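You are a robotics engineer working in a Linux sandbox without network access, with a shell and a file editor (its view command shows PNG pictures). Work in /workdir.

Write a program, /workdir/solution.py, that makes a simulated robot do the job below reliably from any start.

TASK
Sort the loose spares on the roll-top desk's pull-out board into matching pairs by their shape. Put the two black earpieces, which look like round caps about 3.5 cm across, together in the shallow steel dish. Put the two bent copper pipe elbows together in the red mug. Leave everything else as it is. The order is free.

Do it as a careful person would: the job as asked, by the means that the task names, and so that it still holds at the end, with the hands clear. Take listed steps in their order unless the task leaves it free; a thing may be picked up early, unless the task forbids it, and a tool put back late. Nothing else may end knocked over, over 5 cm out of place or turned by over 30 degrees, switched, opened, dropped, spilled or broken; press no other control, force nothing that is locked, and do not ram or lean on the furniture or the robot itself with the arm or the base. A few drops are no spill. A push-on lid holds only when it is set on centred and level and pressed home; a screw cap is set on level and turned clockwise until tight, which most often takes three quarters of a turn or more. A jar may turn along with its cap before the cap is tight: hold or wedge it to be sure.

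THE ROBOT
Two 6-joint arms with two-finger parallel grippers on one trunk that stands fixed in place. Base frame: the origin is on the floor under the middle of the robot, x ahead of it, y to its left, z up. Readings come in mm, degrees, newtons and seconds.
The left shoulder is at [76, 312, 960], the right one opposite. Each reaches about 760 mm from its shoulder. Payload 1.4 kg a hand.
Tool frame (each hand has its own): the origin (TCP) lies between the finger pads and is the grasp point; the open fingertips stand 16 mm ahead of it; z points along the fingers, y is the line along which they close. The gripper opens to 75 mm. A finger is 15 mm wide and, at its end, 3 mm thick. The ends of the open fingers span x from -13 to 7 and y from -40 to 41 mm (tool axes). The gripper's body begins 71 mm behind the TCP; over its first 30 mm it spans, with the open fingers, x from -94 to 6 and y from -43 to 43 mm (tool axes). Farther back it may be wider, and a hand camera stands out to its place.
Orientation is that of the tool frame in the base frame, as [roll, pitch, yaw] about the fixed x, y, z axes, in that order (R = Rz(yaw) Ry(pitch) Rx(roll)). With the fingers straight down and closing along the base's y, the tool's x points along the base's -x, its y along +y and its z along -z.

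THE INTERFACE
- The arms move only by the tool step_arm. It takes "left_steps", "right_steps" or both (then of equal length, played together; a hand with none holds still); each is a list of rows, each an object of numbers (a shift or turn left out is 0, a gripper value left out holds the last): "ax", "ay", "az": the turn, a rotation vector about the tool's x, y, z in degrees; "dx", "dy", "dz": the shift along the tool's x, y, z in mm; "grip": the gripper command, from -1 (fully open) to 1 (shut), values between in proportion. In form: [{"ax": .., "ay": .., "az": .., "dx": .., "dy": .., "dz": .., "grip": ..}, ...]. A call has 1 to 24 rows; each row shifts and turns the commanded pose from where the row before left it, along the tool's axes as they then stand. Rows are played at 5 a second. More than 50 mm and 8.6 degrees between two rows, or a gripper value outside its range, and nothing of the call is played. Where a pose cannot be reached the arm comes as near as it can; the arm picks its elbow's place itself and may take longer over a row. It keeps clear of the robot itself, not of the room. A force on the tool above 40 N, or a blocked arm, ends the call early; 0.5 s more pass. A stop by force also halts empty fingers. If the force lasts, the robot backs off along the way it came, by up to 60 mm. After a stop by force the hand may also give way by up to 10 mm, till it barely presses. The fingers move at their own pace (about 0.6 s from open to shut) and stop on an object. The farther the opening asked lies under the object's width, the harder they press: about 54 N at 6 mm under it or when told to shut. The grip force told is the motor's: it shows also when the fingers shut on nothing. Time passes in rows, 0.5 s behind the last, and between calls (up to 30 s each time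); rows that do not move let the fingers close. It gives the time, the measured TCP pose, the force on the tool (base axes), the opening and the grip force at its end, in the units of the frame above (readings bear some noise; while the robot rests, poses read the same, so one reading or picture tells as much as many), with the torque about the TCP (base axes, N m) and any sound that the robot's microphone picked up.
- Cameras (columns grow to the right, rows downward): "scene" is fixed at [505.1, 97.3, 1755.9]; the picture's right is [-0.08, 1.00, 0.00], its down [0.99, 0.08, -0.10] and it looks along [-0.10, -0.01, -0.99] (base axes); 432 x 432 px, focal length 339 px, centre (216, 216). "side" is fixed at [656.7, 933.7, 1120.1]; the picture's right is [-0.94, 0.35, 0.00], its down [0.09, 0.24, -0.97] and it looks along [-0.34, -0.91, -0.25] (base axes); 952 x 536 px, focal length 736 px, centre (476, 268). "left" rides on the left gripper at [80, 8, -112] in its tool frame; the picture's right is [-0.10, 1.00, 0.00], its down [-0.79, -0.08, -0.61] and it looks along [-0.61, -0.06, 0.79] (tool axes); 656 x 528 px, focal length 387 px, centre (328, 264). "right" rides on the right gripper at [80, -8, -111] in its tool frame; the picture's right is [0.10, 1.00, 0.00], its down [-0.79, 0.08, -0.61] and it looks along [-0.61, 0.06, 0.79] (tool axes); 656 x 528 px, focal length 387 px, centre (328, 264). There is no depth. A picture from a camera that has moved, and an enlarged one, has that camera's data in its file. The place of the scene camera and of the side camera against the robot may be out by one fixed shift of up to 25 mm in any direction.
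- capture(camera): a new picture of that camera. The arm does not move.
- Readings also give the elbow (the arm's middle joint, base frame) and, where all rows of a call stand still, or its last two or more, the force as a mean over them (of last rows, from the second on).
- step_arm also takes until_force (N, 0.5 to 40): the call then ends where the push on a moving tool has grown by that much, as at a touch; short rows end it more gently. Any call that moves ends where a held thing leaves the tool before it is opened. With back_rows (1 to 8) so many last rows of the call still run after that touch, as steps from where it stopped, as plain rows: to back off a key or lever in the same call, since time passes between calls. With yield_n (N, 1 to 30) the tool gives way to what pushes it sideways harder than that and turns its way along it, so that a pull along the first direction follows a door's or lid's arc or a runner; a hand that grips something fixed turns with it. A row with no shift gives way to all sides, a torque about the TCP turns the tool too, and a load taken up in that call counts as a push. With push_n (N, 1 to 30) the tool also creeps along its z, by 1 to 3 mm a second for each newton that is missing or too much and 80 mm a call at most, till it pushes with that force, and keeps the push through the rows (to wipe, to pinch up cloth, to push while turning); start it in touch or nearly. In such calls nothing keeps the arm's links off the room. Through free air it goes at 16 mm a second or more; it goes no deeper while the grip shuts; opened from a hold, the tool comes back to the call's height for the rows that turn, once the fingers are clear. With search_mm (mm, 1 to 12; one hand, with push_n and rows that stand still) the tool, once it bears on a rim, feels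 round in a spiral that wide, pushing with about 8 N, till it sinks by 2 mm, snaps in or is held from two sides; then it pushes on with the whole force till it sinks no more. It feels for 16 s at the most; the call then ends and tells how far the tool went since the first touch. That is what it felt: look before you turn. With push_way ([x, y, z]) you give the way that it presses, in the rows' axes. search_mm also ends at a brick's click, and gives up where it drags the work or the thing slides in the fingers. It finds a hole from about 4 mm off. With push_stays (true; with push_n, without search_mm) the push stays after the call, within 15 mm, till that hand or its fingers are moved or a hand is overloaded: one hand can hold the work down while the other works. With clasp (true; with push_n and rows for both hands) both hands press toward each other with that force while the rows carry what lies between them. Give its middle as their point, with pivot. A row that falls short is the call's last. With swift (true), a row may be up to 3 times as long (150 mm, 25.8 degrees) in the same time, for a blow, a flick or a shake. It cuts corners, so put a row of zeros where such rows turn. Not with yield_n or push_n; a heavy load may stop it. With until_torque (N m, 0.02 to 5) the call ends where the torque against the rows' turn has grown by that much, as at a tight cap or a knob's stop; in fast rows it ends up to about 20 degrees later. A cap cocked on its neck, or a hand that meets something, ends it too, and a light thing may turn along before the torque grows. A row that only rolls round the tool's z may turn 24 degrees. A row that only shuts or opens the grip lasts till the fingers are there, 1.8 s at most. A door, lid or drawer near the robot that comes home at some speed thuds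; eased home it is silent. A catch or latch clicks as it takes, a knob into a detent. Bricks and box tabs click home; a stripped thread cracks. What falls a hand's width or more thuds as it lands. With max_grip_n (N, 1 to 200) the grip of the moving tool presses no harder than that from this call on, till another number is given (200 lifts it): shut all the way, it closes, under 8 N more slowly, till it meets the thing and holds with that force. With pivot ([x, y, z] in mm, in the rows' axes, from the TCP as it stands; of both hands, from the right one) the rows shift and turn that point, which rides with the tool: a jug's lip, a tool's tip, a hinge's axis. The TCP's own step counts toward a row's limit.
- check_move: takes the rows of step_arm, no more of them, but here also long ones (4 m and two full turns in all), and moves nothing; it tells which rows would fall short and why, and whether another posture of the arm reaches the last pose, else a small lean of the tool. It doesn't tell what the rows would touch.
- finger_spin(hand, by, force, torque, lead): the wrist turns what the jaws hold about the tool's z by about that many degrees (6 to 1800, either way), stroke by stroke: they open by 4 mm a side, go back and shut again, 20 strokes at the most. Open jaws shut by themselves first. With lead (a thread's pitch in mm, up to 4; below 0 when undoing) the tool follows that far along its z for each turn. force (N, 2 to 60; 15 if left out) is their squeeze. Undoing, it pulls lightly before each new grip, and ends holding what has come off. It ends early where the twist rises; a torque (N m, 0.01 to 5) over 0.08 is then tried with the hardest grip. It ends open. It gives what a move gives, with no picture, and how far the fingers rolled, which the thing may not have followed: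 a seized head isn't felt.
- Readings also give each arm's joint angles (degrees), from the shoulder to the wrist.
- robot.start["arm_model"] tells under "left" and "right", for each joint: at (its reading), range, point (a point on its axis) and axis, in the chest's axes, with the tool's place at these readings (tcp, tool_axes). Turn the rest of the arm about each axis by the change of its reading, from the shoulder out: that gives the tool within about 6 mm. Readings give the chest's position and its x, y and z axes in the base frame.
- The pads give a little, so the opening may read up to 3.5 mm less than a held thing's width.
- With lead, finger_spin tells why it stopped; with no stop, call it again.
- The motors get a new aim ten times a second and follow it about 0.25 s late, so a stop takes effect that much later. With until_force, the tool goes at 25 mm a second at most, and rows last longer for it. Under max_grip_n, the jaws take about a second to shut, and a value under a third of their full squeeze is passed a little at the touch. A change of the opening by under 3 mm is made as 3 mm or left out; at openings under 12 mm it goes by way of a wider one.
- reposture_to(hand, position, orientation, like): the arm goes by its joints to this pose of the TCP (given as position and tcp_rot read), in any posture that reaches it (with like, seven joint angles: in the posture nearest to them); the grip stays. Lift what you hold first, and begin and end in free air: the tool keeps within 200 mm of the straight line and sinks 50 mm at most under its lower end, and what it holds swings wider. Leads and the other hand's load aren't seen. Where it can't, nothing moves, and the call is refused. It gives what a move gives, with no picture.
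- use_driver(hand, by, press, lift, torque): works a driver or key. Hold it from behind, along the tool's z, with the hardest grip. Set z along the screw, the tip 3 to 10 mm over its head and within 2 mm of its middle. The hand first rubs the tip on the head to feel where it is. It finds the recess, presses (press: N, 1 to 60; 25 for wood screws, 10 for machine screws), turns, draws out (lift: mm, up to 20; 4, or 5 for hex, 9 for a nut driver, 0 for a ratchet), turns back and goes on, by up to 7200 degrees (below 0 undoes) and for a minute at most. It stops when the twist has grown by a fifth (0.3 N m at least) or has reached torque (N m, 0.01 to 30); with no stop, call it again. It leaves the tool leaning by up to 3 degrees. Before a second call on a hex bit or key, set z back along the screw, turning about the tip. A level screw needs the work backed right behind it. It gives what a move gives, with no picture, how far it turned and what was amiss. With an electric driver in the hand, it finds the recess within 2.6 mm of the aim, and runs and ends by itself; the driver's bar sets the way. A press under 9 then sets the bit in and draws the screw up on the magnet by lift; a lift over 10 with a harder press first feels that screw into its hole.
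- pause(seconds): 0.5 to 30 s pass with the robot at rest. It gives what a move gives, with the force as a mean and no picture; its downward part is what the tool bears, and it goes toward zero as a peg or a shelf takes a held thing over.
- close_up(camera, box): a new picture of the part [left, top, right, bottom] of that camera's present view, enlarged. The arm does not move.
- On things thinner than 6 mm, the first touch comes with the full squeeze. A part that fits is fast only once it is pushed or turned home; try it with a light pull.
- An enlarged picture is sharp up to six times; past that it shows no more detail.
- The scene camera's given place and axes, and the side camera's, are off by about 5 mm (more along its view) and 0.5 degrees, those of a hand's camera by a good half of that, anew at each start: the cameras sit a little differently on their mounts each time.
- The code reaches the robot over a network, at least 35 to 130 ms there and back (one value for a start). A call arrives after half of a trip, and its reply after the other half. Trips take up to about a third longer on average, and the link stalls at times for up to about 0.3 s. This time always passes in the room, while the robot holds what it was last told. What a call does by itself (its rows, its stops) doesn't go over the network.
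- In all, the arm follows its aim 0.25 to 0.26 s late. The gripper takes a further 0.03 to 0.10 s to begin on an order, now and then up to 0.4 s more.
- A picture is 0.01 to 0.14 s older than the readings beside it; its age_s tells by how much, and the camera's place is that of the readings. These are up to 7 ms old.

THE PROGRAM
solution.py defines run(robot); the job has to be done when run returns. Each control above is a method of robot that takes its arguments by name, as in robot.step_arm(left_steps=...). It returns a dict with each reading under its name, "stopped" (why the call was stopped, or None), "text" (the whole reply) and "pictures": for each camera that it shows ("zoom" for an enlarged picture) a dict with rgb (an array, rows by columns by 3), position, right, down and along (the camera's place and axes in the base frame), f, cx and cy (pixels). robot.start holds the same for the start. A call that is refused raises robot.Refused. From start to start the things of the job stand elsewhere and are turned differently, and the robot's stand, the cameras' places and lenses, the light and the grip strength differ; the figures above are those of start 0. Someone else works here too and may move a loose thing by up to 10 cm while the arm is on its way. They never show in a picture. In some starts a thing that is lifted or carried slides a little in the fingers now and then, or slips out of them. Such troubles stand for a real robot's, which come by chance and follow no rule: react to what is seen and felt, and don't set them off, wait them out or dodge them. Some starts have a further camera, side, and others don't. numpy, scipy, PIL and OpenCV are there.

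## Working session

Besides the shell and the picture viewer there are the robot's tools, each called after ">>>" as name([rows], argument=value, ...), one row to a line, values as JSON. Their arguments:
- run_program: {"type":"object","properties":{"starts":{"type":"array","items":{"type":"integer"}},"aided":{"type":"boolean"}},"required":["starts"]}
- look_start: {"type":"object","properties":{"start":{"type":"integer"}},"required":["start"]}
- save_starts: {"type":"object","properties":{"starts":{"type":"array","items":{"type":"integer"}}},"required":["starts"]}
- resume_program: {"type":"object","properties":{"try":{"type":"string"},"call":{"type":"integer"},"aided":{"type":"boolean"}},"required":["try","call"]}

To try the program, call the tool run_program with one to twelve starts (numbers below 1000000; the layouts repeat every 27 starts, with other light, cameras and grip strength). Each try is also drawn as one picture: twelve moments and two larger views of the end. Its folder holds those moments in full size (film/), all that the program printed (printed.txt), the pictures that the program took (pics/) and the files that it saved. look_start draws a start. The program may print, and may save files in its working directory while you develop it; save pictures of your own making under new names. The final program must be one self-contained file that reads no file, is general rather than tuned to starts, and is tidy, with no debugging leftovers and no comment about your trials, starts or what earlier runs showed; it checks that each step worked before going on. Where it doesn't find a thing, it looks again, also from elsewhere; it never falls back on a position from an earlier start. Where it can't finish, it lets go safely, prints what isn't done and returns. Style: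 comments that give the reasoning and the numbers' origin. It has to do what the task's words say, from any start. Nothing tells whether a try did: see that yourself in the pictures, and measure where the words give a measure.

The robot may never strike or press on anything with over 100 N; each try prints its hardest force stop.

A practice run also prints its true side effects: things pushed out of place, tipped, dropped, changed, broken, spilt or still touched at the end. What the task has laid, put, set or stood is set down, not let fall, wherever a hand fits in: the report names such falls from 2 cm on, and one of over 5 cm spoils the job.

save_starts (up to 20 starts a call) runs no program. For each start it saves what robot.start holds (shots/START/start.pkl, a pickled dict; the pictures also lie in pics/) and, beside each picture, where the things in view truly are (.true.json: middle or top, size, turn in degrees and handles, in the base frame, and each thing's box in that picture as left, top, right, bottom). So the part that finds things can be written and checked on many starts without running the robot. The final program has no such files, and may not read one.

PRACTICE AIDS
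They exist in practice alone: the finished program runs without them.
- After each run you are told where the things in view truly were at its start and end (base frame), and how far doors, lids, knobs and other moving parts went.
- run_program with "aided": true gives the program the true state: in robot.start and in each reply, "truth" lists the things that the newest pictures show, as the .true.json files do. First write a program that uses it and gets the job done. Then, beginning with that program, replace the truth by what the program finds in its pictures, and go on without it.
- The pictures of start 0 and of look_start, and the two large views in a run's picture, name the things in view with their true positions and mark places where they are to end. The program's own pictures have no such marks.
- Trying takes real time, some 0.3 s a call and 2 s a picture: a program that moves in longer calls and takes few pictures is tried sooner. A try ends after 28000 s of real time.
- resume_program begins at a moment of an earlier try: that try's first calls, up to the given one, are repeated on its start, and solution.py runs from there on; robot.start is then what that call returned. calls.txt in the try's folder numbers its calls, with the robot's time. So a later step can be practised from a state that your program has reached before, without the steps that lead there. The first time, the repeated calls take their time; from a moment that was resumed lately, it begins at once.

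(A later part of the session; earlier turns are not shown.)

```bash
cd /workdir && cat src/d_board.py src/e_things.py
```

```text
# ---------------------------------------------------------------- the board

DESK_HEIGHT_GUESS = 740  # a usual desk height; it only aims the first close-ups
GRID_PITCH = 10.0        # the cutting mat's centimetre grid
MAT_THICKNESS = 3.0
DESK_EDGE = 276.0        # from the board's front edge to the desk top that overhangs it, as measured


def find_mat(robot):
    """The mat's rough middle: a green patch of about A4 size with red wood around it."""
    view = View(robot.capture(camera="scene")["pictures"]["scene"])
    points = plane_grid(np.array([575, 0, DESK_HEIGHT_GUESS]), 400, 600, 5)
    red, free = view.sample(points, view.red, view.free)
    red = np.where(free > 0.99, red, np.median(view.red))
    contrast = cv2.blur(red, (90, 62)) - cv2.blur(red, (58, 40))
    if contrast.max() < 0.11:  # half of what the mat gives
        raise Interrupted("the scene camera does not show the mat")
    return points.reshape(-1, 3)[np.argmax(contrast)]


def look_from_above(robot, mat):
    """Six close-ups, which cover the board however the camera is turned, joined to one picture."""
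    whole = View(robot.capture(camera="scene")["pictures"]["scene"])
    tiles = [close_up(robot, whole, mat + (dx, dy, 0), 122) for dx in (-105, 65) for dy in (-185, -10, 165)]
    return joined([whole] + tiles, mat + (-20, -10, 0))


class Board:
    """Height, place and edges of the board. Its own frame starts at the front right corner."""

    def __init__(self, top, mat):
        points = plane_grid(mat, 100, 145, 0.5)
        red, grey = top.sample(points, top.red, top.grey)
        self.mat_red = float(np.percentile(red, 25))
        green = shrunk(red < self.mat_red + 0.08, 4)
        self.mat_grey = float(np.median(grey[green]))
        # The camera's height is known only to 3 cm; the grid's apparent pitch gives it to 1 mm.
        lines = np.clip(grey - blur(grey, 4), -0.1, 0.3) * green
        spectrum = np.abs(np.fft.rfft2(lines - lines[green].mean() * green, (2048, 2048)))
        fx, fy = np.meshgrid(np.fft.fftfreq(2048, 0.5), np.fft.rfftfreq(2048, 0.5), indexing="ij")
        frequency = np.hypot(fx, fy) * GRID_PITCH / 3  # the third harmonic is the more exact
        power = spectrum ** 2 * (np.abs(frequency - 1) < 0.08)
        power *= power > 0.2 * power.max()
        scale = (power * frequency).sum() / power.sum()
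        self.mat = top.pos + (mat - top.pos) * scale
        self.mat_z = self.mat[2]
        self.z = self.mat_z - MAT_THICKNESS

        points = plane_grid(self.mat - (0, 0, MAT_THICKNESS), 215, 300, 1.0)
        red, free = top.sample(points, top.red, top.free)
        rise_x, rise_y = np.gradient(blur(np.minimum(red, self.mat_red + 0.5), 1.5))
        seen = shrunk(free > 0.99, 6)
        rise_x, rise_y = rise_x * seen, rise_y * seen
        # An edge is where the red rises from floor to wood along most of a line outside the mat.
        front = [points[np.argmax(np.median(rise_x[:105, c - 70:c + 70], 1)), c] for c in (190, 400)]
        self.R = rot(2, np.degrees(np.arctan2(front[0][0] - front[1][0], front[1][1] - front[0][1])))
        right = points[170, np.argmax(np.median(rise_y[60:280, :145], 0))]
        left = points[170, 455 + np.argmin(np.median(rise_y[60:280, 455:], 0))]
        self.corner = right + self.R[:, 0] * ((front[0] - right) @ self.R[:, 0])
        self.width = float((left - right) @ self.R[:, 1])
        self.wood_red = float(np.median(red[int(front[0][0] - points[0, 0, 0]) + 10:, 150:450][:40]))

    def local(self, points):
        return (points - self.corner) @ self.R

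    def point(self, local):
        return np.asarray(local, float) @ self.R.T + self.corner

    def inside(self, points):
        """How far the points lie inside the edges of the board's open part."""
        x, y, _ = np.moveaxis(self.local(points), -1, 0)
        return np.minimum(np.minimum(x, DESK_EDGE - x), np.minimum(y, self.width - y))

    def surface_height(self, point, dish):
        if dish and dish.off_axis(point) < dish.sighted_radius:
            return dish.floor
        return self.mat_z if np.all(np.abs(self.local(point) - self.local(self.mat))[:2] < (100, 145)) else self.z


# ---------------------------------------------------------------- the things
# All sizes were measured in enlarged pictures. A thing's pose is p and R; p is its middle
# (an elbow's: the point where the axes of its legs meet; a container's: the rim's middle).

GLAZE_RED = 1.0  # nothing but the mug is this red


class Thing:
    """A shape whose outline can be fitted to a picture.

    Its least_score lies between what the outline scores in its true place (0.7 to 1) and
    by chance elsewhere. The leeway is how far a hand picture is expected to show it off.
    """

    leeway = (1.5, 1.5, 1.0)

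    def __init__(self, p, yaw=0.0, score=0.0):
        self.p, self.R, self.score = np.array(p, float), rot(2, yaw), score

    @property
    def yaw(self):
        return float(np.degrees(np.arctan2(self.R[1, 0], self.R[0, 0])))

    @property
    def middle(self):
        return self.p

    def surface(self):
        return placed(self.points, self.p, self.R)

    def bodies(self):
        """Convex parts that cover it."""
        return [self.surface()]

    def match(self, view, p, R, gap):
        """How well the picture shows the outline at these poses (up to 1), and the part in sight."""
        edge, outward = self.outline(view.pos, p, R)
        inside = view.sample(edge - gap * outward, view.red, view.grey, view.free)
        outside = view.sample(edge + gap * outward, view.red, view.grey, view.free)
        counted = norm(outward) > 0
        weight = inside[2] * outside[2] * counted / np.maximum(counted.sum(-1, keepdims=True), 1)
        evidence = np.tanh(self.contrast(inside[0] - outside[0], inside[1] - outside[1], outside[0] > GLAZE_RED))
        seen = weight.sum(1)
        return (evidence * weight).sum(1) / np.maximum(seen, 0.4), seen

    def fitted(self, view, reach, yaw_reach):
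        """A copy at the best place within reach mm and yaw_reach degrees, at the same height."""
        def score(x, gap):
            return self.match(view, self.p + x * (1, 1, 0), rot(2, x[:, 2]) @ self.R, gap)[0]

        shifts = np.arange(-reach, reach + 0.1, 3.0)
        coarse = combinations(shifts, shifts, np.arange(-yaw_reach, yaw_reach + 0.1, 15))
        x = coarse[np.argmax(score(coarse, 3.0))]
        x, _ = climb(lambda x: score(x, 2.5), x, (2, 2, 8 * bool(yaw_reach)), 2)
        x, best = climb(lambda x: score(x, 1.3), x, (1, 1, 4 * bool(yaw_reach)), 3)
        found = copy.copy(self)
        found.p, found.R, found.score = self.p + x * (1, 1, 0), rot(2, x[2]) @ self.R, best
        return found

    def settled(self, view, shifts, axis, pivot):
        """A copy that has slid along the shifts (rows of mm) and turned about the axis to fit the picture.

        Small moves are preferred: one picture tells little about a move along the line of sight.
        """
        def poses(x):
            R = turn(x[:, -1:] * axis)
            return pivot + x[:, :-1] @ shifts + R @ (self.p - pivot), R @ self.R

        def score(x, gap):
            return self.match(view, *poses(x), gap)[0] - 0.02 * norm(x) ** 2

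        coarse = combinations(*[np.arange(-3, 3.1, 0.75)] * (len(shifts) + 1))
        x, best = climb(lambda x: score(x, 1.5), coarse[np.argmax(score(coarse, 2.5))], [0.4] * coarse.shape[1], 3)
        found = copy.copy(self)
        (found.p,), (found.R,) = poses(x[None])
        found.score = best
        return found


class Elbow(Thing):
    """An 18 mm pipe. Its legs run along x and y and end 31 mm from where their axes meet."""

    name = "copper elbow"
    radius, leg, bend = 9.0, 31.0, 11.0
    half_height, span = radius, 33.0
    # Ways to hold it: point, direction of closing, width, cost. Across either leg, or along it,
    # from its flat end to the back of the bend, which leaves less room for error.
    holds = np.array([(22, 0, 0, 90, 18, 0), (0, 22, 0, 0, 18, 0), (11, 4, 0, 0, 40, 3), (4, 11, 0, 90, 40, 3)])
    grip_force = 35.0
    least_score = 0.48
    tolerated_tilt = 10.0  # of the closing line; the lower finger then still gets under the pipe's middle
    _angles = np.radians([0, 22.5, 45, 67.5, 90])
    axis = np.array([(x, 0, 0) for x in (31, 27, 23, 19, 15)]
                    + list(np.column_stack([11 - 11 * np.sin(_angles), 11 - 11 * np.cos(_angles), 0 * _angles]))
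                    + [(0, y, 0) for y in (15, 19, 23, 27, 31)], float)
    along = unit(np.gradient(axis, axis=0))
    _round = ring(radius, radius, 0, 8)
    points = (axis[::2, None] + _round[:, :1] * np.cross(along, UP)[::2, None] + _round[:, 1:2] * UP).reshape(-1, 3)

    @property
    def middle(self):
        return self.p + self.R @ (8, 8, 0)

    def outline(self, eye, p, R):
        axis, along = placed(self.axis, p, R), placed(self.along, 0 * p, R)
        sight = unit(axis - eye)
        side = unit(np.cross(along, sight))
        edge, outward = [axis[:, 1:-1] + s * self.radius * side[:, 1:-1] for s in (1, -1)], []
        outward += [side[:, 1:-1], -side[:, 1:-1]]
        for end, sign in ((0, -1), (-1, 1)):
            # Of an end's circle, the half that bulges out in the picture belongs to the outline.
            tip = sign * along[:, end]
            out = unit(tip - sight[:, end] * (tip * sight[:, end]).sum(-1, keepdims=True))
            bulge = np.cross(tip, side[:, end])
            bulge = bulge * np.sign((bulge * out).sum(-1, keepdims=True))
            across = np.array([-0.7, -0.35, 0, 0.35, 0.7])[:, None]
            edge.append(axis[:, end, None] + self.radius * (across * side[:, end, None]
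                                                            + np.sqrt(1 - across ** 2) * bulge[:, None]))
            outward.append(np.repeat(out[:, None], len(across), 1))
        edge, outward = np.concatenate(edge, 1), np.concatenate(outward, 1)
        # In a low view one leg stands before the other; edges with pipe just outside them don't count.
        rays, inner = unit(edge + 2 * outward - eye), axis[:, 2:-2] - eye
        passing = (norm(inner)[:, None] ** 2 - (rays @ np.swapaxes(inner, 1, 2)) ** 2).min(-1)
        return edge, outward * (passing > self.radius ** 2)[..., None]

    @staticmethod
    def contrast(red, grey, on_glaze):
        """Copper is redder than all around it but the mug's glaze."""
        return np.where(on_glaze, -red, red) / 0.2

    def distance(self, points):
        x, y, z = np.moveaxis((points - self.p) @ self.R, -1, 0)
        far, near = np.maximum(x, y), np.minimum(x, y)
        in_bend = np.hypot(x - self.bend, y - self.bend) - self.bend
        radial = np.hypot(np.where(far < self.bend, in_bend, near), z) - self.radius
        return box_distance(radial, far - self.leg)


class Earpiece(Thing):
    """An oval barrel, 35 by 45 mm and 25 mm high, narrow along x."""

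    name = "earpiece"
    half_height, span = 12.5, 23.0
    # An oval held at its ends tends to twist out, so that way costs more.
    holds = np.array([(0, 0, -2, 0, 35, 0), (0, 0, -2, 90, 45, 4)])
    grip_force = 20.0  # plenty for its weight, and gentle on plastic
    tolerated_tilt = 16.0
    least_score = 0.62
    # Width (as a share of the widest) against height.
    profile = ((0.72, -12.5), (0.92, -8.0), (1.0, -2.5), (0.9, 4.0), (0.72, 9.5), (0.35, 12.5))
    points = np.concatenate([ring(17.5 * width, 22.5 * width, z, 16) for width, z in profile])

    def outline(self, eye, p, R):
        sight = unit(p - eye)
        side = unit(np.cross(sight, (1.0, 0.3, 0.2)))
        circle = ring(1, 1, 0, 28)
        outward = circle[:, :1] * side[:, None] + circle[:, 1:2] * np.cross(sight, side)[:, None]
        # The outline passes through the farthest point of the body in each direction.
        n = outward @ R
        width, height = np.array(self.profile).T
        oval = np.hypot(17.5 * n[..., 0], 22.5 * n[..., 1]) + 1e-6
        level = np.argmax(oval[..., None] * width + n[..., 2:] * height, -1)
        farthest = np.stack([17.5 ** 2 * n[..., 0] * width[level] / oval,
                             22.5 ** 2 * n[..., 1] * width[level] / oval, height[level]], -1)
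        return farthest @ np.swapaxes(R, 1, 2) + p[:, None], outward

    @staticmethod
    def contrast(red, grey, on_glaze):
        return np.abs(red) / 0.12 - grey / 0.4

    def distance(self, points):
        x, y, z = np.moveaxis((points - self.p) @ self.R, -1, 0)
        width, height = np.array(self.profile).T
        level = np.hypot(x / 17.5, y / 22.5) + 1e-6
        radial = np.hypot(x, y) * (1 - np.interp(z, height, width) / level)
        return box_distance(radial, np.abs(z) - self.half_height)


class Container(Thing):
    """Round, open at the top, and found by its rim."""

    least_score, leeway = 0.6, (3.0, 3.0, 3.0)

    def outline(self, eye, p, R):
        outward = ring(1, 1, 0, 60)
        return p[:, None] + self.sighted_radius * outward, outward

    def off_axis(self, points):
        return norm((points - self.p)[..., :2])


class Dish(Container):
    name = "steel dish"
    height, span, sighted_radius = 42.0, 77.0, 75.0
    points = np.concatenate([ring(76, 76, 0), ring(68, 68, -height)])

    @property
    def floor(self):
        return self.p[2] - 28.5

    @staticmethod
    def contrast(red, grey, on_glaze):
        return np.abs(red) / 0.12 + np.abs(grey) / 0.6

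    def distance(self, points):
        """To the wall, which flares from 64 mm radius at the foot to 74 mm at the rim."""
        z = points[..., 2] - self.p[2]
        radius = np.interp(z, (-self.height, 0), (64, 74))
        return box_distance(np.abs(self.off_axis(points) - radius) - 2.5, z)


class Mug(Container):
    """Its x axis points along the handle. The edge sighted is that of the white inside."""

    name = "red mug"
    height, span, sighted_radius, inner_radius = 96.0, 81.0, 37.7, 34.5
    points = np.concatenate([ring(41, 41, 0), ring(43, 43, -height)])
    handle = combinations((38, 80), (-9, 9), (-8, -80))

    @property
    def floor(self):
        return self.p[2] - self.height + 9

    def bodies(self):
        return [self.surface(), placed(self.handle, self.p, self.R)]

    def outline(self, eye, p, R):
        """Edges with the red glaze on their outer side: the lip where it faces the eye, and the two flanks."""
        edge, outward = super().outline(eye, p, R)
        facing = ((outward + UP) * unit(eye - edge)).sum(-1, keepdims=True) > 0.45
        edges, ways = [edge], [(outward - 0.8 * UP) * facing]
        towards = (eye - p) * (1, 1, 0)
        cosine = np.minimum(41 / norm(towards), 1)[:, None]
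        for side in (1, -1):
            flank = cosine * unit(towards) + side * np.sqrt(1 - cosine ** 2) * np.cross(UP, unit(towards))
            edges.append((p + 41 * flank)[:, None] - np.arange(6, 31, 6)[:, None] * UP)
            ways.append(np.repeat((-flank * (cosine < 0.6))[:, None], 5, 1))
        return np.concatenate(edges, 1), np.concatenate(ways, 1)

    @staticmethod
    def contrast(red, grey, on_glaze):
        return -red / 0.3

    def distance(self, points):
        x, y, z = np.moveaxis((points - self.p) @ self.R, -1, 0)
        # The mug may stand 4 degrees aslant on the mat's edge, so the wall thickens downward.
        wall = box_distance(np.abs(np.hypot(x, y) - 37.5) - 2.5 + 0.04 * np.minimum(z, 0), z - 1)
        return np.minimum(wall, box_distance(np.abs(x - 59) - 21, np.abs(y) - 9, z + 8))


class Clutter(Thing):
    """A thing that has to stay: the box around its patch, as high as the highest of the tools."""

    height = 18.0

    def __init__(self, patch):
        centre, size, yaw = cv2.minAreaRect(patch[:, :2].astype(np.float32))
        super().__init__((*centre, patch[0, 2]), yaw)
        self.half = np.array([*size, self.height]) / 2 + 1
        self.points, self.span = combinations(*[(-1, 1)] * 3) * self.half, norm(self.half)

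    def distance(self, points):
        return box_distance(*np.moveaxis(np.abs((points - self.p) @ self.R) - self.half, -1, 0))


def box_distance(*sides):
    """Signed distance to the region where all the given signed distances are negative."""
    outside = np.sqrt(sum(np.maximum(side, 0) ** 2 for side in sides))
    deepest = sides[0]
    for side in sides[1:]:
        deepest = np.maximum(deepest, side)
    return outside + np.minimum(deepest, 0)


def peaks(score, points, lowest, apart, count):
    """The points of the highest scores above lowest, at least apart mm from each other."""
    score, found = score.copy(), []
    while len(found) < count and score.max() > lowest:
        found.append(points.reshape(-1, 3)[np.argmax(score)])
        score[norm(points - found[-1]) < apart] = lowest
    return found


def mean_in(image, outer, inner=0):
    """The image's mean over a disc or ring around each pixel."""
    kernel = disc(outer).astype(np.float32)
    if inner:
        kernel -= np.pad(disc(inner), int(outer) - int(inner))
    return cv2.filter2D(image.astype(np.float32), -1, kernel / kernel.sum(), borderType=cv2.BORDER_CONSTANT)


def hiding(view, *bodies):
    """A copy of the view in which the pixels that these convex bodies cover don't count."""
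    view = copy.copy(view)
    view.free = view.free.copy()
    for body in bodies:
        fill_hull(view.free, view.project(body), 0)
    return view


class Finder:
    """Finds the things anywhere on the board, in a picture of any camera whose pose is right.

    Colour gives a few candidates, and the fit of the outline decides. mat_red and mat_grey
    are the mat's levels in this picture, against which the colours are judged.
    """

    STEP = 2.0

    def __init__(self, board, view, mat_red, mat_grey):
        self.board, self.view, self.mat_red, self.mat_grey = board, view, mat_red, mat_grey

    def layer(self, view, height):
        """The picture laid out on a level plane over the board."""
        points = self.board.point(plane_grid(np.array([150, self.board.width / 2, height]), 190, 270, self.STEP))
        red, yellow, grey, free = view.sample(points, view.red, view.yellow, view.grey, view.free)
        return points, red - self.mat_red, yellow, grey - self.mat_grey, free > 0.99

    def dish(self):
        points, red, _, _, free = self.layer(self.view, MAT_THICKNESS + Dish.height)
        steel = free * ramp(red, 0.02, 0.08) * ramp(red, 0.42, 0.32)
        score = mean_in(steel, 35) - mean_in(steel, 46, 40)
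        fits = [Dish(p).fitted(self.view, 18, 0) for p in peaks(score, points, 0.15, 30, 3)]
        return max((dish for dish in fits if dish.score > dish.least_score), key=lambda dish: dish.score, default=None)

    def mug(self):
        points, red, _, _, free = self.layer(self.view, Mug.height)
        glaze = free * ramp(red, 0.55, 0.85)
        # A red ring around a white one; the middle is left out, as it may show copper.
        score = mean_in(glaze, 22, 19) * mean_in(free * ramp(red, 0.42, 0.32), 18, 15) ** 2
        fits = [Mug(p).fitted(self.view, 9, 0) for p in peaks(score, points, 0.02, 14, 8)]
        mug = max((mug for mug in fits if mug.score > mug.least_score), key=lambda mug: mug.score, default=None)
        if mug:
            # The handle is where a spoke over the top of a handle shows the most of the red glaze.
            yaws = np.arange(0, 360, 4)
            spokes = placed(combinations(range(50, 72, 3), (-3, 0, 3), (-18,)), mug.p[None], rot(2, yaws))
            view = self.view
            red, yellow = view.sample(spokes, view.red, view.yellow)
            mug.R = rot(2, yaws[np.argmax(np.minimum(red - yellow, 0.6).mean(1))])
        return mug

    def elbows(self, dish, mug):
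        view = hiding(self.view, *mug.bodies()) if mug else self.view
        points, red, _, _, free = self.layer(view, Elbow.radius)
        on_board = self.board.inside(points) > -10
        around = cv2.medianBlur((255 * ramp(red, 0, 1)).astype(np.uint8), 31) / 255
        copper = (free & on_board & (red > 0.45)) * ramp(red - around, 0.08, 0.25)
        found = []
        for seed in peaks(mean_in(copper, 9), points, 0.12, 25, 6):
            z = self.board.surface_height(seed, dish) + Elbow.radius
            fits = [Elbow((*(seed - rot(2, yaw) @ (8, 8, 0))[:2], z), yaw).fitted(view, 12, 15)
                    for yaw in range(0, 360, 45)]
            found.append(max(fits, key=lambda elbow: elbow.score))
        return best_filled(found, points, ramp(red, 0.3, 0.5), free)

    def copper_in(self, mug):
        """The area of copper, in square millimetres, that shows through the mug's mouth."""
        points = plane_grid(mug.p, 40, 40, 1.0)
        red, = self.view.sample(points, self.view.red)
        return int(((red - self.mat_red > 0.5) & (mug.off_axis(points) < mug.inner_radius - 2)).sum())

    def earpieces(self, dish, mug):
        view = hiding(self.view, mug.surface()) if mug else self.view
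        points, red, _, grey, free = self.layer(view, Earpiece.half_height + MAT_THICKNESS)
        on_board = self.board.inside(points) > -5
        black = (free & on_board) * ramp(red, 0.02, 0.08) * ramp(red, 0.45, 0.35) * ramp(grey, 0.15, -0.15)
        found = []
        for seed in peaks(mean_in(black, 8), points, 0.4, 22, 6):
            z = self.board.surface_height(seed, dish) + Earpiece.half_height
            found.append(Earpiece((*seed[:2], z)).fitted(view, 9, 90))
        # The dark inside of the dish's wall can pass for one.
        return best_filled([thing for thing in found if not dish or dish.distance(thing.p) > 6], points, black, free)

    def clutter(self, known):
        """Whatever else lies there: patches over a centimetre wide that are neither mat nor wood."""
        view = hiding(self.view, *[body for thing in known for body in thing.bodies()])
        points, red, _, grey, free = self.layer(view, Clutter.height / 2)
        wood = self.board.wood_red - self.board.mat_red
        other = (red > 0.07) & (red < wood - 0.13) & shrunk(free, 1) & (self.board.inside(points) > 1)
        count, labels, stats, _ = cv2.connectedComponentsWithStats(grown(shrunk(other, 2), 2).astype(np.uint8))
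        return [Clutter(points[labels == i]) for i in range(1, count) if stats[i, cv2.CC_STAT_AREA] > 50]


def best_filled(things, points, colour, free):
    """The things whose outline fits and is filled with the right colour, best first."""
    for thing in things:
        inner = free & (thing.distance(points) < -2)
        thing.fill = colour[inner].sum() / max(inner.sum(), 60)
    return sorted(things, key=lambda thing: -thing.score)
```

```bash
cd /workdir && cat src/g_chart.py src/h_plan.py
```

```text
# ---------------------------------------------------------------- where the hand really is

def textures(images, weight, sigma):
    """The images' detail of about sigma pixels, at even contrast, from the weighted pixels alone."""
    weight = weight[..., None]

    def smooth(values, width):
        return blur(values * weight, width) / (blur(weight, width)[..., None] + 1e-3)

    images = images - (images * weight).sum((0, 1)) / (weight.sum() + 1e-3)
    detail = smooth(images, sigma) - smooth(images, 3 * sigma)
    # Detail under about 1 % is the camera's grain and is not raised.
    return detail / np.sqrt(smooth(detail ** 2, 4 * sigma) + 0.012 ** 2)


class Chart:
    """The bare board as the scene camera shows it, to lay hand pictures over."""

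    # From coarse to fine: the grid's step and the size of the detail, in mm.
    LEVELS = ((5.0, 5.0), (2.5, 2.6), (1.2, 1.2))

    def __init__(self, board, top, bodies):
        self.board, self.bodies, self.levels = board, bodies, []
        top = hiding(top, *bodies)
        for step, size in self.LEVELS:
            points = board.point(plane_grid(np.array([128, board.width / 2, 0]), 152, 252, step))
            red, = top.sample(points, top.red)
            points[..., 2] += MAT_THICKNESS * ramp(blur(red, 2 / step) - board.mat_red, 0.3, 0.15)
            colours, free = top.sample(points, blur(np.dstack([top.red, top.grey]), step / 1.5), top.free)
            # The floor beside the board counts only at the coarsest level, where the edges matter most.
            within = (board.inside(points) > (-20 if step > 3 else 3)) & (board.local(points)[..., 0] < DESK_EDGE - 6)
            self.levels.append((points, colours, shrunk(free > 0.99, 3 / step) & within))

    def finder(self, view):
        """A finder for a hand picture, whose colour cast and brightness are taken from the bare board."""
        points, colours, valid = self.levels[1]
        own, free = view.sample(points, np.dstack([view.red, view.grey]), hiding(view, *self.bodies).free)
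        red, grey = np.median((own - colours)[valid & (free > 0.99)], 0)
        return Finder(self.board, view, self.board.mat_red + red, self.board.mat_grey + grey)

    def refine(self, view, pivot, level, x, information, rounds):
        """Gauss-Newton steps on the camera's shift and turn x. Returns the score, x and its weight."""
        step, size = self.LEVELS[level]
        points, colours, valid = self.levels[level]
        image = blur(np.dstack([view.red, view.grey]), 0.5 * step)
        change = np.zeros(6)
        for i in range(rounds):
            moved = view.moved(pivot, x)
            if i % 4 == 0:
                sight = points - moved.pos
                sharp = norm(sight) ** 2 / view.f / np.abs(sight[..., 2]) < 2 * size
                free, = moved.sample(points, hiding(moved, *self.bodies).free)
                used = shrunk(free > 0.99, 2) & sharp & valid
                if used.sum() * step ** 2 < 2000:
                    return -1.0, x, 0 * information
                rows, columns = (slice(k.min(), k.max() + 1) for k in np.nonzero(used))
                used, near = used[rows, columns], points[rows, columns]
            own, free = moved.sample(near, image, view.free)
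            weight = (used * free).astype(np.float32)
            both = textures(np.dstack([own, colours[rows, columns]]), weight, size / step)
            own, charted = both[..., :2], both[..., 2:]
            slope = np.stack(np.gradient(own + charted, 2 * step, axis=(0, 1)), -1)[used] @ self.board.R[:, :2].T
            # A move of the camera slides what a pixel shows along its line of sight back onto the board.
            sight = (near[used] - moved.pos)[:, None]
            slope[..., 2] = -(slope * sight).sum(-1) / sight[..., 2]
            J = np.concatenate([slope, np.radians(np.cross(near[used][:, None] - pivot - x[:3], slope))], -1).reshape(-1, 6)
            # Patches that don't match (glare, shadows, things that were moved) count less.
            unlike = blur((own - charted) ** 2 * weight[..., None], 4 * size / step) / (blur(weight, 4 * size / step)[..., None] + 1e-3)
            trust = (weight[..., None] / (0.3 + unlike) ** 2)[used].reshape(-1, 1) * (step / size) ** 2 / 100
            H = J.T @ (J * trust)
            # Grain makes the slopes seem steeper and the steps too short; momentum makes up for it.
            pull = np.linalg.solve(H + information, (J * trust).T @ (own - charted)[used].ravel() - information @ x)
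            change = 1.3 * pull + 0.7 * change * (pull @ H @ change > 0)
            x = x + change
            if i > 2 and norm(change * (1, 1, 1, 4, 4, 4)) < 0.08 * step:
                break
        score = ((own * charted).sum(-1) * weight).sum() / (weight.sum() + 3000 / step ** 2)
        return float(score), x, H

    def register(self, view, pivot, covariance):
        """The camera's shift and turn about the pivot that lay its picture best over the chart."""
        information = np.linalg.inv(covariance)
        spread = np.linalg.cholesky(covariance)
        count = 31 if np.trace(covariance[:3, :3]) > 6 ** 2 else 3
        guesses = [np.zeros(6)] + list(np.random.default_rng(0).normal(size=(count, 6)) @ spread.T)
        for level, rounds, kept in ((0, 16, 4), (1, 24, 2), (2, 24, 1)):
            fits = sorted((self.refine(view, pivot, level, x, information, rounds) for x in guesses),
                          key=lambda fit: 0.005 * fit[1] @ information @ fit[1] - fit[0])
            guesses = []
            for _, x, _ in fits:
                if len(guesses) < kept and all(norm((x - other) * (1, 1, 1, 3, 3, 3)) > 3 for other in guesses):
                    guesses.append(x)
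        return fits[0]


# ---------------------------------------------------------------- planning
# Every flaw of a pose has a cost, 1 being about "just noticeable". Costs add up.

TOO_COSTLY = 30.0
OUT_OF_QUESTION = 1e4
FLOOR_GAP = 1.5  # left under the fingertips: about the error of the corrected readings


class Scene:
    """The things on the board, and how much room they and the desk leave."""

    def __init__(self, board):
        self.board, self.dish, self.mug, self.spares, self.clutter = board, None, None, [], []

    def add(self, finder):
        """Adds what the finder's picture shows and is not known yet."""
        self.dish, self.mug = self.dish or finder.dish(), self.mug or finder.mug()
        for kind, found in ((Elbow, finder.elbows), (Earpiece, finder.earpieces)):
            for spare in found(self.dish, self.mug):
                if len(self.all_of(kind)) < 2 and all(norm(spare.middle - other.middle) > 15 for other in self.spares):
                    self.spares.append(spare)
                    self.clutter = [thing for thing in self.clutter if norm(thing.p - spare.middle) > 15]

    def all_of(self, kind):
        return [spare for spare in self.spares if isinstance(spare, kind)]

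    def loose(self):
        """The spares that are still to be sorted."""
        return self.all_of(Elbow) + [spare for spare in self.all_of(Earpiece)
                                     if not self.dish or self.dish.off_axis(spare.p) > self.dish.sighted_radius - 8]

    def things(self):
        return [thing for thing in (self.dish, self.mug, *self.spares, *self.clutter) if thing]

    def without(self, spare):
        scene = copy.copy(self)
        scene.spares = [other for other in self.spares if other is not spare]
        return scene

    def container_of(self, spare):
        return self.mug if isinstance(spare, Elbow) else self.dish

    def desk_distance(self, points):
        """To the desk behind the board; its sizes were measured in pictures from above and the side."""
        x, y, z = np.moveaxis(self.board.local(points), -1, 0)
        top = box_distance(DESK_EDGE + 10 - x, z - 35) - 10       # 45 mm above the board, edge rounded
        side_wall = box_distance(DESK_EDGE + 19 - x, y - 22)       # of the roll top, on the right
        things_on_top = np.minimum(box_distance(DESK_EDGE + 34 - x, z - 65), box_distance(DESK_EDGE + 49 - x, z - 85))
        return np.minimum(np.minimum(top, side_wall), np.minimum(things_on_top, DESK_EDGE + 124 - x))

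    def crowding(self, points, wanted, skip=None):
        """The cost of having less than wanted mm around each set of points."""
        cost = short_of(self.desk_distance(points).min(-1), wanted, 1.5)
        for thing in self.things():
            if thing is not skip:
                # Brushing a loose thing does less harm than leaning on a container or the desk.
                firm = isinstance(thing, Container)
                cost += short_of(room(thing, points, wanted), wanted - 2 * (not firm), 1.5 if firm else 2.5)
        return cost


def room(thing, points, enough):
    """The least distance from each set of points to the thing, where it is less than enough."""
    top = thing.surface()[:, 2].max()
    near = (points[..., 2] < top + enough) & (norm(points[..., :2] - thing.p[:2]) < thing.span + enough)
    distance = np.full(near.shape, float(enough))
    distance[near] = thing.distance(points[near])
    return distance.min(-1)


def orientation(yaw, tilt, lean):
    """Fingers down, leant about the closing line, that line tilted, and all turned about the vertical."""
    return rot(2, yaw) @ rot(0, tilt) @ rot(1, lean) @ FINGERS_DOWN


def way_out(R, share, rise):
    """A straight way up by rise mm, between the vertical (share 0) and back along the fingers (1)."""
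    way = UP * (1 - share[..., None]) - R[..., 2] * share[..., None]
    return way * (rise / np.maximum(way[..., 2], 0.5))[..., None]


def strain(arm, p, R):
    """The cost of a pose near the joints' limits, or with the arm so straight that it wavers in height."""
    q = arm.joints(p, R)
    margin = joint_margin(q)
    return np.where(margin > 2, short_of(margin, 8, 4) + short_of(q[..., 2], 42, 14), OUT_OF_QUESTION)


def best_of(candidates, crowding, low, high):
    """Searches candidates(x), which have a first cost; only the promising ones get their crowding added."""
    def cost(x):
        first = candidates(x).cost
        # The noise lets some dearer poses through, in case the cheap ones are all blocked.
        promising = np.argsort(first * np.random.default_rng(1).uniform(0.2, 1, len(x)))[:1000 if len(x) > 1000 else 300]
        promising = promising[first[promising] < 10 * TOO_COSTLY]
        total = first + OUT_OF_QUESTION
        if len(promising):
            total[promising] = first[promising] + crowding(candidates(x[promising]))
        return total

    x, total = search(cost, low, high)
    best = SimpleNamespace(**{name: value[0] for name, value in vars(candidates(x[None])).items()})
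    best.cost = total
    return best


def plan_grasp(scene, arm, thing, failed):
    """The pose p, R to take the thing at, the opening before, and the way from there to the hover pose.

    Poses like those of the failed grasps cost more, so that a new try is another try.
    """
    shape, floor = arm.shape, thing.p[2] - thing.half_height
    tips = copy.copy(shape)
    tips.finger = shape.finger[shape.finger[:, 2] > 0]

    def candidates(x):
        which, flip, askew, tilt, lean, slide, depth, share, spare = x.T
        hold = thing.holds[which.astype(int)]
        R = orientation(thing.yaw + hold[:, 3] - 90 + 180 * (flip > 0) + askew, tilt, lean)
        point, width = thing.p + hold[:, :3] @ thing.R.T, hold[:, 4]
        opening = np.minimum(width + spare, FULL_OPENING)
        # The pads go as deep as the floor lets them. The soft arm allows the open fingers to brush it.
        p = point - apply(R, np.column_stack([slide, 0 * slide, depth]))
        lowest = np.einsum("npi,ni->np", tips.fingers(width + spare / 3), R[:, 2]).min(1) + p[:, 2]
        p += UP * np.maximum(floor + FLOOR_GAP - lowest, 0)[:, None] / np.cos(np.radians(tilt))[:, None] ** 2
        p += R[..., 1] * ((point - p) * R[..., 1]).sum(1, keepdims=True)
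        margin = pad_margin(apply(np.swapaxes(R, 1, 2), point - p))
        away = way_out(R, share, 2 * thing.half_height + 22)
        cost = (hold[:, 5] + (askew / 14) ** 2 + (tilt / thing.tolerated_tilt) ** 2 + (lean / 45) ** 2
                + short_of(margin, 7.5, 2) + short_of(spare, 22, 8) + strain(arm, p, R) + strain(arm, p + away, R) / 2)
        for other in failed:
            cost += 5 * np.exp(-(norm(p - other.p) / 25) ** 2 - 3 * ((R - other.R) ** 2).sum((1, 2)))
        return SimpleNamespace(p=p, R=R, away=away, opening=opening, width=width, point=point, askew=askew, cost=cost, margin=margin, x=x)

    def crowding(c):
        fingers, body = placed(shape.fingers(c.opening), c.p, c.R), placed(shape.body, c.p, c.R)
        way = c.away[:, None]
        both = np.concatenate([fingers, body], 1)
        return (scene.crowding(np.concatenate([both, both + way / 2, both + way], 1), 6, skip=thing)
                + short_of(room(thing, np.concatenate([fingers + way * t for t in (0, 0.12, 0.25, 0.4)], 1), 5), 5, 2)
                + short_of(body[..., 2].min(1) - scene.board.mat_z, 8, 2))

    return best_of(candidates, crowding, (0, -1, -35, -35, -65, -8, 0, 0, 8),
                   (len(thing.holds) - 0.01, 1, 35, 35, 65, 2, 11, 1, 24))


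def carried(thing, grasp, pose=None):
    """A copy of the thing with its pose in the tool frame, after the pads have turned and centred it."""
    p, R = pose or (grasp.p, grasp.R)
    load, swing = copy.copy(thing), rot(2, grasp.askew)
    load.p = (grasp.point - p) @ R * (1, 0, 1) + swing @ (thing.p - grasp.point) @ R
    load.R = R.T @ swing @ thing.R
    return load


def plan_drop(scene, arm, load, opening):
    """The pose in which an elbow is let go: as deep in the mug as the wedge-shaped fingers go."""
    shape, mug = arm.shape, scene.mug

    def candidates(x):
        yaw, tilt, lean, dx, dy, depth, share = x.T
        R = orientation(yaw, tilt, lean)
        p = mug.p + np.column_stack([dx, dy, -depth]) - R @ load.middle
        away = way_out(R, share, np.maximum(depth, 0) + 42)
        # With the closing line tilted, the elbow would stay lying on the lower finger.
        cost = ((tilt / 18) ** 2 + (lean / 60) ** 2 + (dx ** 2 + dy ** 2) / 12 ** 2 + short_of(depth, 40, 20)
                + short_of(depth, 0, 8) + strain(arm, p, R) + strain(arm, p + away, R) / 2)
        return SimpleNamespace(p=p, R=R, away=away, opening=opening + 0 * yaw, cost=cost, x=x)

    def crowding(c):
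        own = placed(np.concatenate([shape.fingers(opening), shape.body]), c.p, c.R)
        held, way = placed(load.surface(), c.p, c.R), c.away[:, None]
        points = [own + way * t for t in (0, 0.3, 1)] + [held + way * t for t in (0, 0.2, 0.4, 0.6)]
        return scene.crowding(np.concatenate(points, 1), 6) + short_of(own[..., 2].min(1) - scene.board.mat_z, 8, 2)

    return best_of(candidates, crowding, (-180, -35, -70, -14, -14, -20, 0), (180, 35, 70, 14, 14, 45, 1))


def plan_set_down(scene, arm, load, opening, centre, reach, spot_cost):
    """The pose in which the load stands on the floor, near upright, within reach mm of the centre."""
    shape = arm.shape
    skin = np.concatenate([load.surface(), shape.fingers(opening)])

    def candidates(x):
        yaw, tip_x, tip_y, dx, dy, share = x.T
        R = rot(2, yaw) @ rot(0, tip_x) @ rot(1, tip_y) @ load.R.T
        spot = centre + np.column_stack([dx, dy, 0 * dx])
        p = spot - R @ load.middle
        p[:, 2] = centre[2] - (R[:, 2] @ skin.T).min(1)
        fall = p[:, 2] + (R[:, 2] @ load.surface().T).min(1) - centre[2]
        away = way_out(R, share, scene.dish.p[2] + 14 - centre[2])
        cost = ((tip_x ** 2 + tip_y ** 2) / 16 ** 2 + (fall / 7) ** 2 + spot_cost(spot)
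                + strain(arm, p, R) + strain(arm, p + away, R) / 2)
        return SimpleNamespace(p=p, R=R, away=away, opening=opening + 0 * yaw, cost=cost, x=x)

    def crowding(c):
        body, way = placed(shape.body, c.p, c.R), c.away[:, None]
        points = np.concatenate([placed(skin, c.p, c.R), body], 1)
        return (scene.crowding(np.concatenate([points + way * t for t in (0, 0.35, 0.7, 1)], 1), 8)
                + short_of(body[..., 2].min(1) - scene.board.mat_z, 8, 2))

    return best_of(candidates, crowding, (-180, -40, -40, -reach[0], -reach[1], 0), (180, 40, 40, *reach, 1))


def plan_release(scene, arm, load, opening):
    if isinstance(load, Elbow):
        return plan_drop(scene, arm, load, opening)
    dish = scene.dish
    # A ring 28 mm from the middle leaves room for the second earpiece and keeps both off the wall.
    return plan_set_down(scene, arm, load, opening, np.array([*dish.p[:2], dish.floor]), (36, 36),
                         lambda spot: ((dish.off_axis(spot) - 28) / 8) ** 2)


def plan_put_back(scene, arm, load, opening, near):
    """A pose to set the load down on a free part of the board, near the given point."""
    board = scene.board

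    def spot_cost(spot):
        return ((norm((spot - near)[:, :2]) / 120) ** 2 + short_of(board.inside(spot), 45, 8)
                + short_of(scene.dish.off_axis(spot), 115, 12) + short_of(scene.mug.off_axis(spot), 90, 12))

    return plan_set_down(scene, arm, load, opening, board.point((DESK_EDGE / 2, board.width / 2, MAT_THICKNESS)),
                         (100, board.width / 2 - 40), spot_cost)


def plan_lookout(scene, arm, target):
    """A pose well above all things that has the target in the clear upper half of the hand picture."""
    sight = arm.camera_R @ unit(np.array([0, -0.2, 1]))
    points = np.concatenate([arm.shape.fingers(FULL_OPENING), arm.shape.body])

    def candidates(x):
        R, distance = orientation(*x.T[:3]), x[:, 3]
        p = target - apply(R, arm.camera_p + sight * distance[:, None])
        # 60 mm over the mug covers the errors of an arm whose readings are not yet corrected.
        cost = (4 * (1 + (R @ sight)[:, 2]) + ((distance - 260) / 100) ** 2 + strain(arm, p, R)
                + short_of(p[:, 2] - scene.board.z, Mug.height + FINGER_TIP + 45, 5))
        if arm.load:
            cost += short_of(scene.board.inside(p), 50, 20)
        return SimpleNamespace(p=p, R=R, cost=cost)

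    return best_of(candidates, lambda c: scene.crowding(placed(points, c.p, c.R), 45),
                   (-180, -25, -50, 200), (180, 25, 50, 450))


def plan_way(scene, arm, goal):
    """Joint angles that lead to the goal: up, across and down.

    A load is carried low and over the board, so that it comes to no harm if it slips.
    """
    start, end = arm.pose()[0], arm.pose(goal)[0]
    if scene is None:
        choices = np.array([(end[2], 0.0)])
    else:
        choices = combinations(scene.board.z + np.array([45, 55, 65, 80, 100, 120, 140, 170, 210, 260]),
                               (0, -30, 30, -60, 60, -100, 100))
    height, bow = choices[:, :1], choices[:, 1:]
    t = np.linspace(0, 1, 31)
    across = ramp(t, 0.1, 0.9)
    level = start + (end - start) * across[:, None]
    wanted = level + (bow * np.sin(np.pi * across))[..., None] * unit(np.cross(end - start, UP))
    wanted[..., 2] += np.maximum(height - level[:, 2], 0) * np.minimum(ramp(t, 0, 0.2), ramp(t, 1, 0.8))

    # The joints turn evenly, and are then drawn onto the wanted line, the wrist as little as may be.
    q = np.tile(arm.q + (goal - arm.q) * across[:, None], (len(choices), 1, 1))
    ease = np.array([1, 1, 1, 0.7, 0.3, 0])
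    low, high = np.minimum(JOINT_LOW + 3, q), np.maximum(JOINT_HIGH - 3, q)
    for _ in range(6):
        J = arm.jacobian(q)[..., :3, :] * ease
        pull = np.linalg.solve(J @ np.swapaxes(J, -1, -2) + 0.3 * np.eye(3), (wanted - arm.pose(q)[0])[..., None])
        q = np.clip(q + ease * (np.swapaxes(J, -1, -2) @ pull)[..., 0], low, high)
    if scene is None:
        return q[0]

    p, R = arm.pose(q)
    own = [arm.shape.fingers(arm.opening), arm.shape.body] + ([arm.load.surface()] if arm.load else [])
    points = placed(np.concatenate(own), p, R)
    # Half-way the arm trails by up to 10 mm, and an empty hand may as well keep well clear.
    room_wanted = 14 if arm.load else 35 if arm.located else 50
    cost = scene.crowding(points, room_wanted) + short_of(points[..., 2].min(-1) - scene.board.mat_z, 15, 2)
    cost = cost.mean(1) + (bow[:, 0] / 150) ** 2 + (p[..., 2].mean(1) - scene.board.z) / 40
    if arm.load:
        cost += short_of(scene.board.inside(p), 35, 15).mean(1)
    return q[np.argmin(cost)]
```

```bash
cd /workdir && cat src/i_control.py
```

```text
# ---------------------------------------------------------------- moving an arm

EMPTY = 10.0  # fingers that shut further hold nothing: the thinnest thing reads 17 mm


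class Fingers(Thing):
    """The outline of the fingers' ends as the hand camera sees it; p and R are the tool's."""

    # For the finger on the +y side with its pad at y = 0: a point, and the way out of the finger.
    EDGE = np.array([(6.9, y, z, 0.3, 0.9, 0.3) for y, z in ((11.1, -23.2), (8.8, -17.3), (6.6, -11.4), (5.5, -5.4),
                                                             (4.5, 0.5), (3.5, 6.5), (2.6, 11.5))]
                    + [(5.7, 1.2, 15.3, 0.75, 0, 0.65)]
                    + [(*point, 0, -1, 0) for point in ((1.8, 0.3, 16.6), (-4.2, 0.1, 15.6), (-9.2, 0.1, 11.6),
                                                        (-15.2, 0.4, 6.6), (-23.2, 0.8, -1.4), (-33.2, 1.6, -11.4))])

    def __init__(self, p, R, opening):
        self.p, self.R, self.opening = p, R, opening

    def outline(self, eye, p, R):
        one = self.EDGE + (0, self.opening / 2, 0, 0, 0, 0)
        both = np.concatenate([one, one * (1, -1, 1, 1, -1, 1)])
        return placed(both[:, :3], p, R), placed(both[:, 3:], 0 * p, R)

    @staticmethod
    def contrast(red, grey, on_glaze):
        return np.abs(red) / 0.2 + np.abs(grey) / 0.5

    def shift_in(self, view):
        """How far the picture shows the fingers from where they should be, in the tool frame."""
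        def score(x, gap):
            return self.match(view, self.p + x @ self.R.T, self.R[None], gap)[0] - 0.001 * norm(x) ** 2

        coarse = combinations(*[np.arange(-8, 8.1, 1.6)] * 3)
        return climb(lambda x: score(x, 0.7), coarse[np.argmax(score(coarse, 1.5))], (0.8, 0.8, 0.8), 3)


class Arm:
    """One arm, moved in true poses: those that the hand has in the scene camera's frame.

    The true pose is that of the readings with an offset on each joint, shifted as a whole.
    A Kalman filter learns these errors from the hand pictures. Its state, with the spread
    at the start: shift, joint offsets, play of the base joint, turn of the hand camera.
    """

    SPREAD = np.array([14, 14, 14, 0.6, 0.8, 0.8, 2.5, 2, 2.5, 0.06, 0.4, 0.4, 0.4])
    DRIFT = np.array([0.8, 0.8, 0.8, 0.04, 0.05, 0.05, 0.1, 0.1, 0.1, 0, 0, 0, 0])  # from one picture to the next
    PLAY = 0.15
    # Degrees by which each joint stops short of its command, and how much that varies, as measured.
    FRICTION = np.array([0.2, 0.65, 0.35, 0.3, 0.3, 0.3])
    SCATTER = np.array([0.06, 0.15, 0.25, 0.25, 0.12, 0.15])
    WEIGHTS = np.array([1, 1, 1, 0.6, 0.6, 0.6])  # a degree moves the far end of a held thing by 0.6 mm

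    def __init__(self, robot, hand):
        self.robot, self.hand, self.shape = robot, hand, HandShape(hand, 5.0)
        self.errors, self.covariance = self.PLAY * np.eye(13)[9], np.diag(self.SPREAD ** 2)
        self.q, self.play = None, 0.0
        self.read(robot.start)
        self.command, self.command_known = self.q, True
        p, R = forward(hand, self.q)
        camera = View(robot.start["pictures"][hand])
        self.camera_p, self.camera_R = (camera.pos - p) @ R, R.T @ camera.R
        self.finger_shifts = []
        self.located = self.registered = False  # any picture, and the last one, fitted the chart
        self.load = None                        # what it holds, with the pose in the tool frame

    def read(self, reply):
        R = Rotation.from_euler("xyz", reply[self.hand + "_tcp_rot"], degrees=True).as_matrix()
        q = inverse(self.hand, np.array(reply[self.hand + "_position"]), R)
        if np.isnan(q).any():
            q = np.delete(reply[self.hand + "_joint angles"], 2)
        if self.q is not None:
            self.play = np.clip(self.play + (q[0] - self.q[0]) / self.PLAY, -1, 1)
        self.q, self.opening = q, reply[self.hand + "_width"]

    def offsets(self):
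        return self.errors[3:9] - self.errors[9] * self.play * np.eye(6)[0]

    def pose(self, q=None):
        p, R = forward(self.hand, (self.q if q is None else q) + self.offsets())
        return p + self.errors[:3], R

    def joints(self, p, R):
        return inverse(self.hand, p - self.errors[:3], R) - self.offsets()

    def jacobian(self, q):
        """The tool's shift and turn for a degree of each joint."""
        p, R = forward(self.hand, q[..., None, :] + 0.01 * np.eye(7, 6, -1))
        change = R[..., 1:, :, :] @ np.swapaxes(R[..., :1, :, :], -1, -2)
        spin = np.degrees(change[..., (2, 0, 1), (1, 2, 0)])
        return np.swapaxes(np.concatenate([p[..., 1:, :] - p[..., :1, :], spin], -1), -1, -2) / 0.01

    # -------- looking

    def look(self, chart):
        """Takes a hand picture, corrects the errors by it, and returns it with its true pose."""
        view = View(self.robot.capture(camera=self.hand)["pictures"][self.hand])
        p, R = self.pose()
        view.pos, view.R = p + R @ self.camera_p, R @ self.camera_R
        if not self.load and len(self.finger_shifts) < 4:
            # The camera sits some millimetres off its given place; the fingers in its picture tell by how much.
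            shift, score = Fingers(p, R, self.opening).shift_in(view)
            if score > 0.7:
                self.finger_shifts.append(shift)
        self.place_camera(view)
        view = hiding(view, *[placed(hull, p, R) for hull in hand_hulls(self.opening)])
        if self.load:
            self.follow_load(view)
            view = hiding(view, placed(self.load.surface(), p, R))
        room_only = copy.copy(view)
        room_only.free = shrunk(view.free > 0.5, 20 if self.load else 8).astype(np.float32)

        J = self.jacobian(self.q + self.offsets())
        A = np.column_stack([np.eye(6, 3), J, -self.play * J[:, 0], np.vstack([0 * R, R])])
        self.covariance += np.diag(self.DRIFT ** 2)
        expected = A @ self.covariance @ A.T + np.diag([0.4, 0.4, 0.4, 0.15, 0.15, 0.15]) ** 2
        score, x, weight = chart.register(room_only, p, expected)
        self.registered = score > (0.28 if self.located else 0.45)
        if self.registered:
            gain = self.covariance @ A.T
            self.errors += gain @ np.linalg.solve(expected, x)
            self.covariance -= gain @ weight @ np.linalg.solve(expected @ weight + np.eye(6), gain.T)
            self.covariance = (self.covariance + self.covariance.T) / 2  # against rounding errors
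            self.located = True
            self.place_camera(view)
        return view

    def place_camera(self, view):
        p, R = self.pose()
        R = R @ turn(self.errors[10:])
        shift = np.median(self.finger_shifts, 0) if self.finger_shifts else 0
        view.pos, view.R = p + R @ (self.camera_p - shift), R @ self.camera_R

    def follow_load(self, view):
        """Between the pads a thing can slide along them and turn about the closing line."""
        own, (p, R) = copy.copy(view), self.pose()
        own.pos, own.R = (view.pos - p) @ R, R.T @ view.R
        found = self.load.settled(own, np.array([(4, 0, 0), (0, 0, 4.0)]), np.array([0, 15, 0]), np.array([0, 0, 8]))
        unmoved = self.load.match(own, self.load.p[None], self.load.R[None], 1.5)[0][0]
        note("load", self.opening, unmoved, found.score, found.middle - self.load.middle, turn_of(found.R @ self.load.R.T)[1])
        if found.score > max(found.least_score, unmoved + 0.08):
            self.load = found

    # -------- moving

    def call(self, control, **arguments):
        try:
            reply = getattr(self.robot, control)(**arguments)
            self.read(reply)
            trouble = reply["stopped"]
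        except self.robot.Refused as refusal:
            trouble = f"the robot refused: {refusal}"
        if trouble:
            self.command, self.command_known = self.q, False
        if self.load and self.opening < EMPTY:
            trouble, self.load = f"the {self.load.name} slipped out", None
        if trouble:
            raise Interrupted(trouble)

    def step(self, rows, **options):
        for first in range(0, len(rows), 24):
            self.call("step_arm", **{self.hand + "_steps": rows[first:first + 24]}, **options)

    def send(self, commands, pace):
        """Commands these joint angles in turn, easing in and out, by pace mm and 7 degrees a row at most."""
        commands = np.vstack([self.command, np.clip(commands, JOINT_LOW - (0, 0, 3, 0, 0, 0), JOINT_HIGH)])
        p, R = forward(self.hand, commands)
        spin = norm(turn_of(R[1:] @ np.swapaxes(R[:-1], 1, 2)))
        progress = np.cumsum([0, *np.maximum(norm(np.diff(p, axis=0)) / pace, spin / 7) + 1e-6])
        count = int(progress[-1] + min(progress[-1], 2)) + 1
        speed = np.minimum(np.minimum(np.arange(count) + 1, count - np.arange(count)), 3)
        marks = np.cumsum([0, *speed]) / speed.sum() * progress[-1]
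        p, R = forward(self.hand, np.column_stack([np.interp(marks, progress, angles) for angles in commands.T]))
        back = np.swapaxes(R[:-1], 1, 2)
        steps = np.column_stack([apply(back, np.diff(p, axis=0)), turn_of(back @ R[1:])])
        self.command = commands[-1]
        self.step([dict(zip(("dx", "dy", "dz", "ax", "ay", "az"), step)) for step in steps.tolist()])

    def slack(self):
        """How far each joint's command leads it.

        The arm comes to rest about a millimetre from where friction alone would leave it. When
        it is stretched that makes degrees in the joints, so this part is filtered out.
        """
        J = self.jacobian(self.q)
        spread = J * self.FRICTION ** 2
        noise = np.diag([0.8, 0.8, 0.8, 0.08, 0.08, 0.08]) ** 2
        return spread.T @ np.linalg.solve(spread @ J.T + noise, J @ (self.command - self.q))

    def follow(self, path, pace):
        """Moves through the joint angles of the path, each joint led by as much as its friction."""
        lead, leads = self.slack(), []
        for step in np.diff(np.vstack([self.q, path]), axis=0):
            lead = np.clip(lead + 6 * step, -self.FRICTION, self.FRICTION)
            leads.append(lead)
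        self.send(path + leads, pace)

    def error(self, p, R):
        """The shift and turn that would bring the hand to the pose."""
        own_p, own_R = self.pose()
        return np.concatenate([p - own_p, turn_of(R @ own_R.T)])

    def nudge(self, p, R, weights):
        """A small correction, by those joints that do more good than their stick and slip does harm."""
        J, error, slack = weights @ self.jacobian(self.q), weights @ self.error(p, R), self.slack()
        used = combinations(*[(0, 1)] * 6)
        columns = J.T * used[..., None]
        steps = np.linalg.solve(columns @ np.swapaxes(columns, 1, 2) + 0.3 * np.eye(6), columns @ error[:, None])[..., 0]
        scatter = used * self.SCATTER * norm(J.T) * np.where(steps * slack < 0, 1.5, 1)
        step = steps[np.argmin(norm(steps @ J.T - error) ** 2 + norm(scatter) ** 2)]
        # The upper bound keeps the hand from leaning on what blocks it by more than a few newtons.
        lead = np.sign(step) * np.clip(np.sign(step) * slack, 0.8 * self.FRICTION, self.FRICTION + 0.6)
        self.send(self.command + np.where(step != 0, step + lead - slack, 0), 20)

    def straight(self, p, R, pace=10):
        """Goes to the pose in a straight line, as far as it is in reach."""
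        own_p, own_R = self.pose()
        t = np.linspace(0, 1, 7)[1:, None]
        path = self.joints(own_p + (p - own_p) * t, turn(turn_of(R @ own_R.T) * t) @ own_R)
        path = path[joint_margin(path) > -5]
        if len(path) and norm(p - own_p) > 8:
            self.follow(path, pace)

    def settle(self, p, R, on_the_way=False):
        """Goes to the pose, nudges until it is within 2.5 mm, and tells how much is left."""
        self.straight(p, R, pace=7)
        weights = np.diag(self.WEIGHTS)
        if on_the_way:
            # The shoulder's friction leaves up to 12 mm in height, which the way down makes good.
            sagging = unit(weights @ self.jacobian(self.q)[:, 1])
            weights = (np.eye(6) - 0.75 * np.outer(sagging, sagging)) @ weights
        for _ in range(5):
            if norm(weights @ self.error(p, R)) > 2.5:
                self.nudge(p, R, weights)
        return float(norm(weights @ self.error(p, R)))

    def rise(self, by):
        """Up, and a little toward the shoulder so that it stays within reach."""
        p, R = self.pose()
        self.straight(p + by * (UP + 0.25 * unit(arm_base(self.hand) - p)), R)

    def travel(self, scene, p, R):
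        self.follow(plan_way(scene, self, self.joints(p, R)), 16 if self.load else 30)

    def park(self, scene):
        """Beside the trunk, where the hand is clear of the desk and out of the scene camera's way."""
        position = np.array([230, 330 * SIDE[self.hand], 1020.0])
        q = inverse(self.hand, position, FINGERS_DOWN)
        if np.abs(q - self.q).max() > 4:
            self.travel(scene, *self.pose(q))
        if not self.command_known:
            # Rows are steps from the commanded pose, which a stop has moved; this sets it anew.
            self.command, self.command_known = q, True
            self.call("reposture_to", hand=self.hand, position=position.tolist(), orientation=[180, 0, 180],
                      like=np.insert(q, 2, 0).tolist())

    def open_to(self, opening):
        self.step([{"grip": float(1 - 2 * min(opening, FULL_OPENING) / FULL_OPENING)}])

    def shut(self, force):
        self.step([{"grip": 1.0}] * 2, max_grip_n=force)
```

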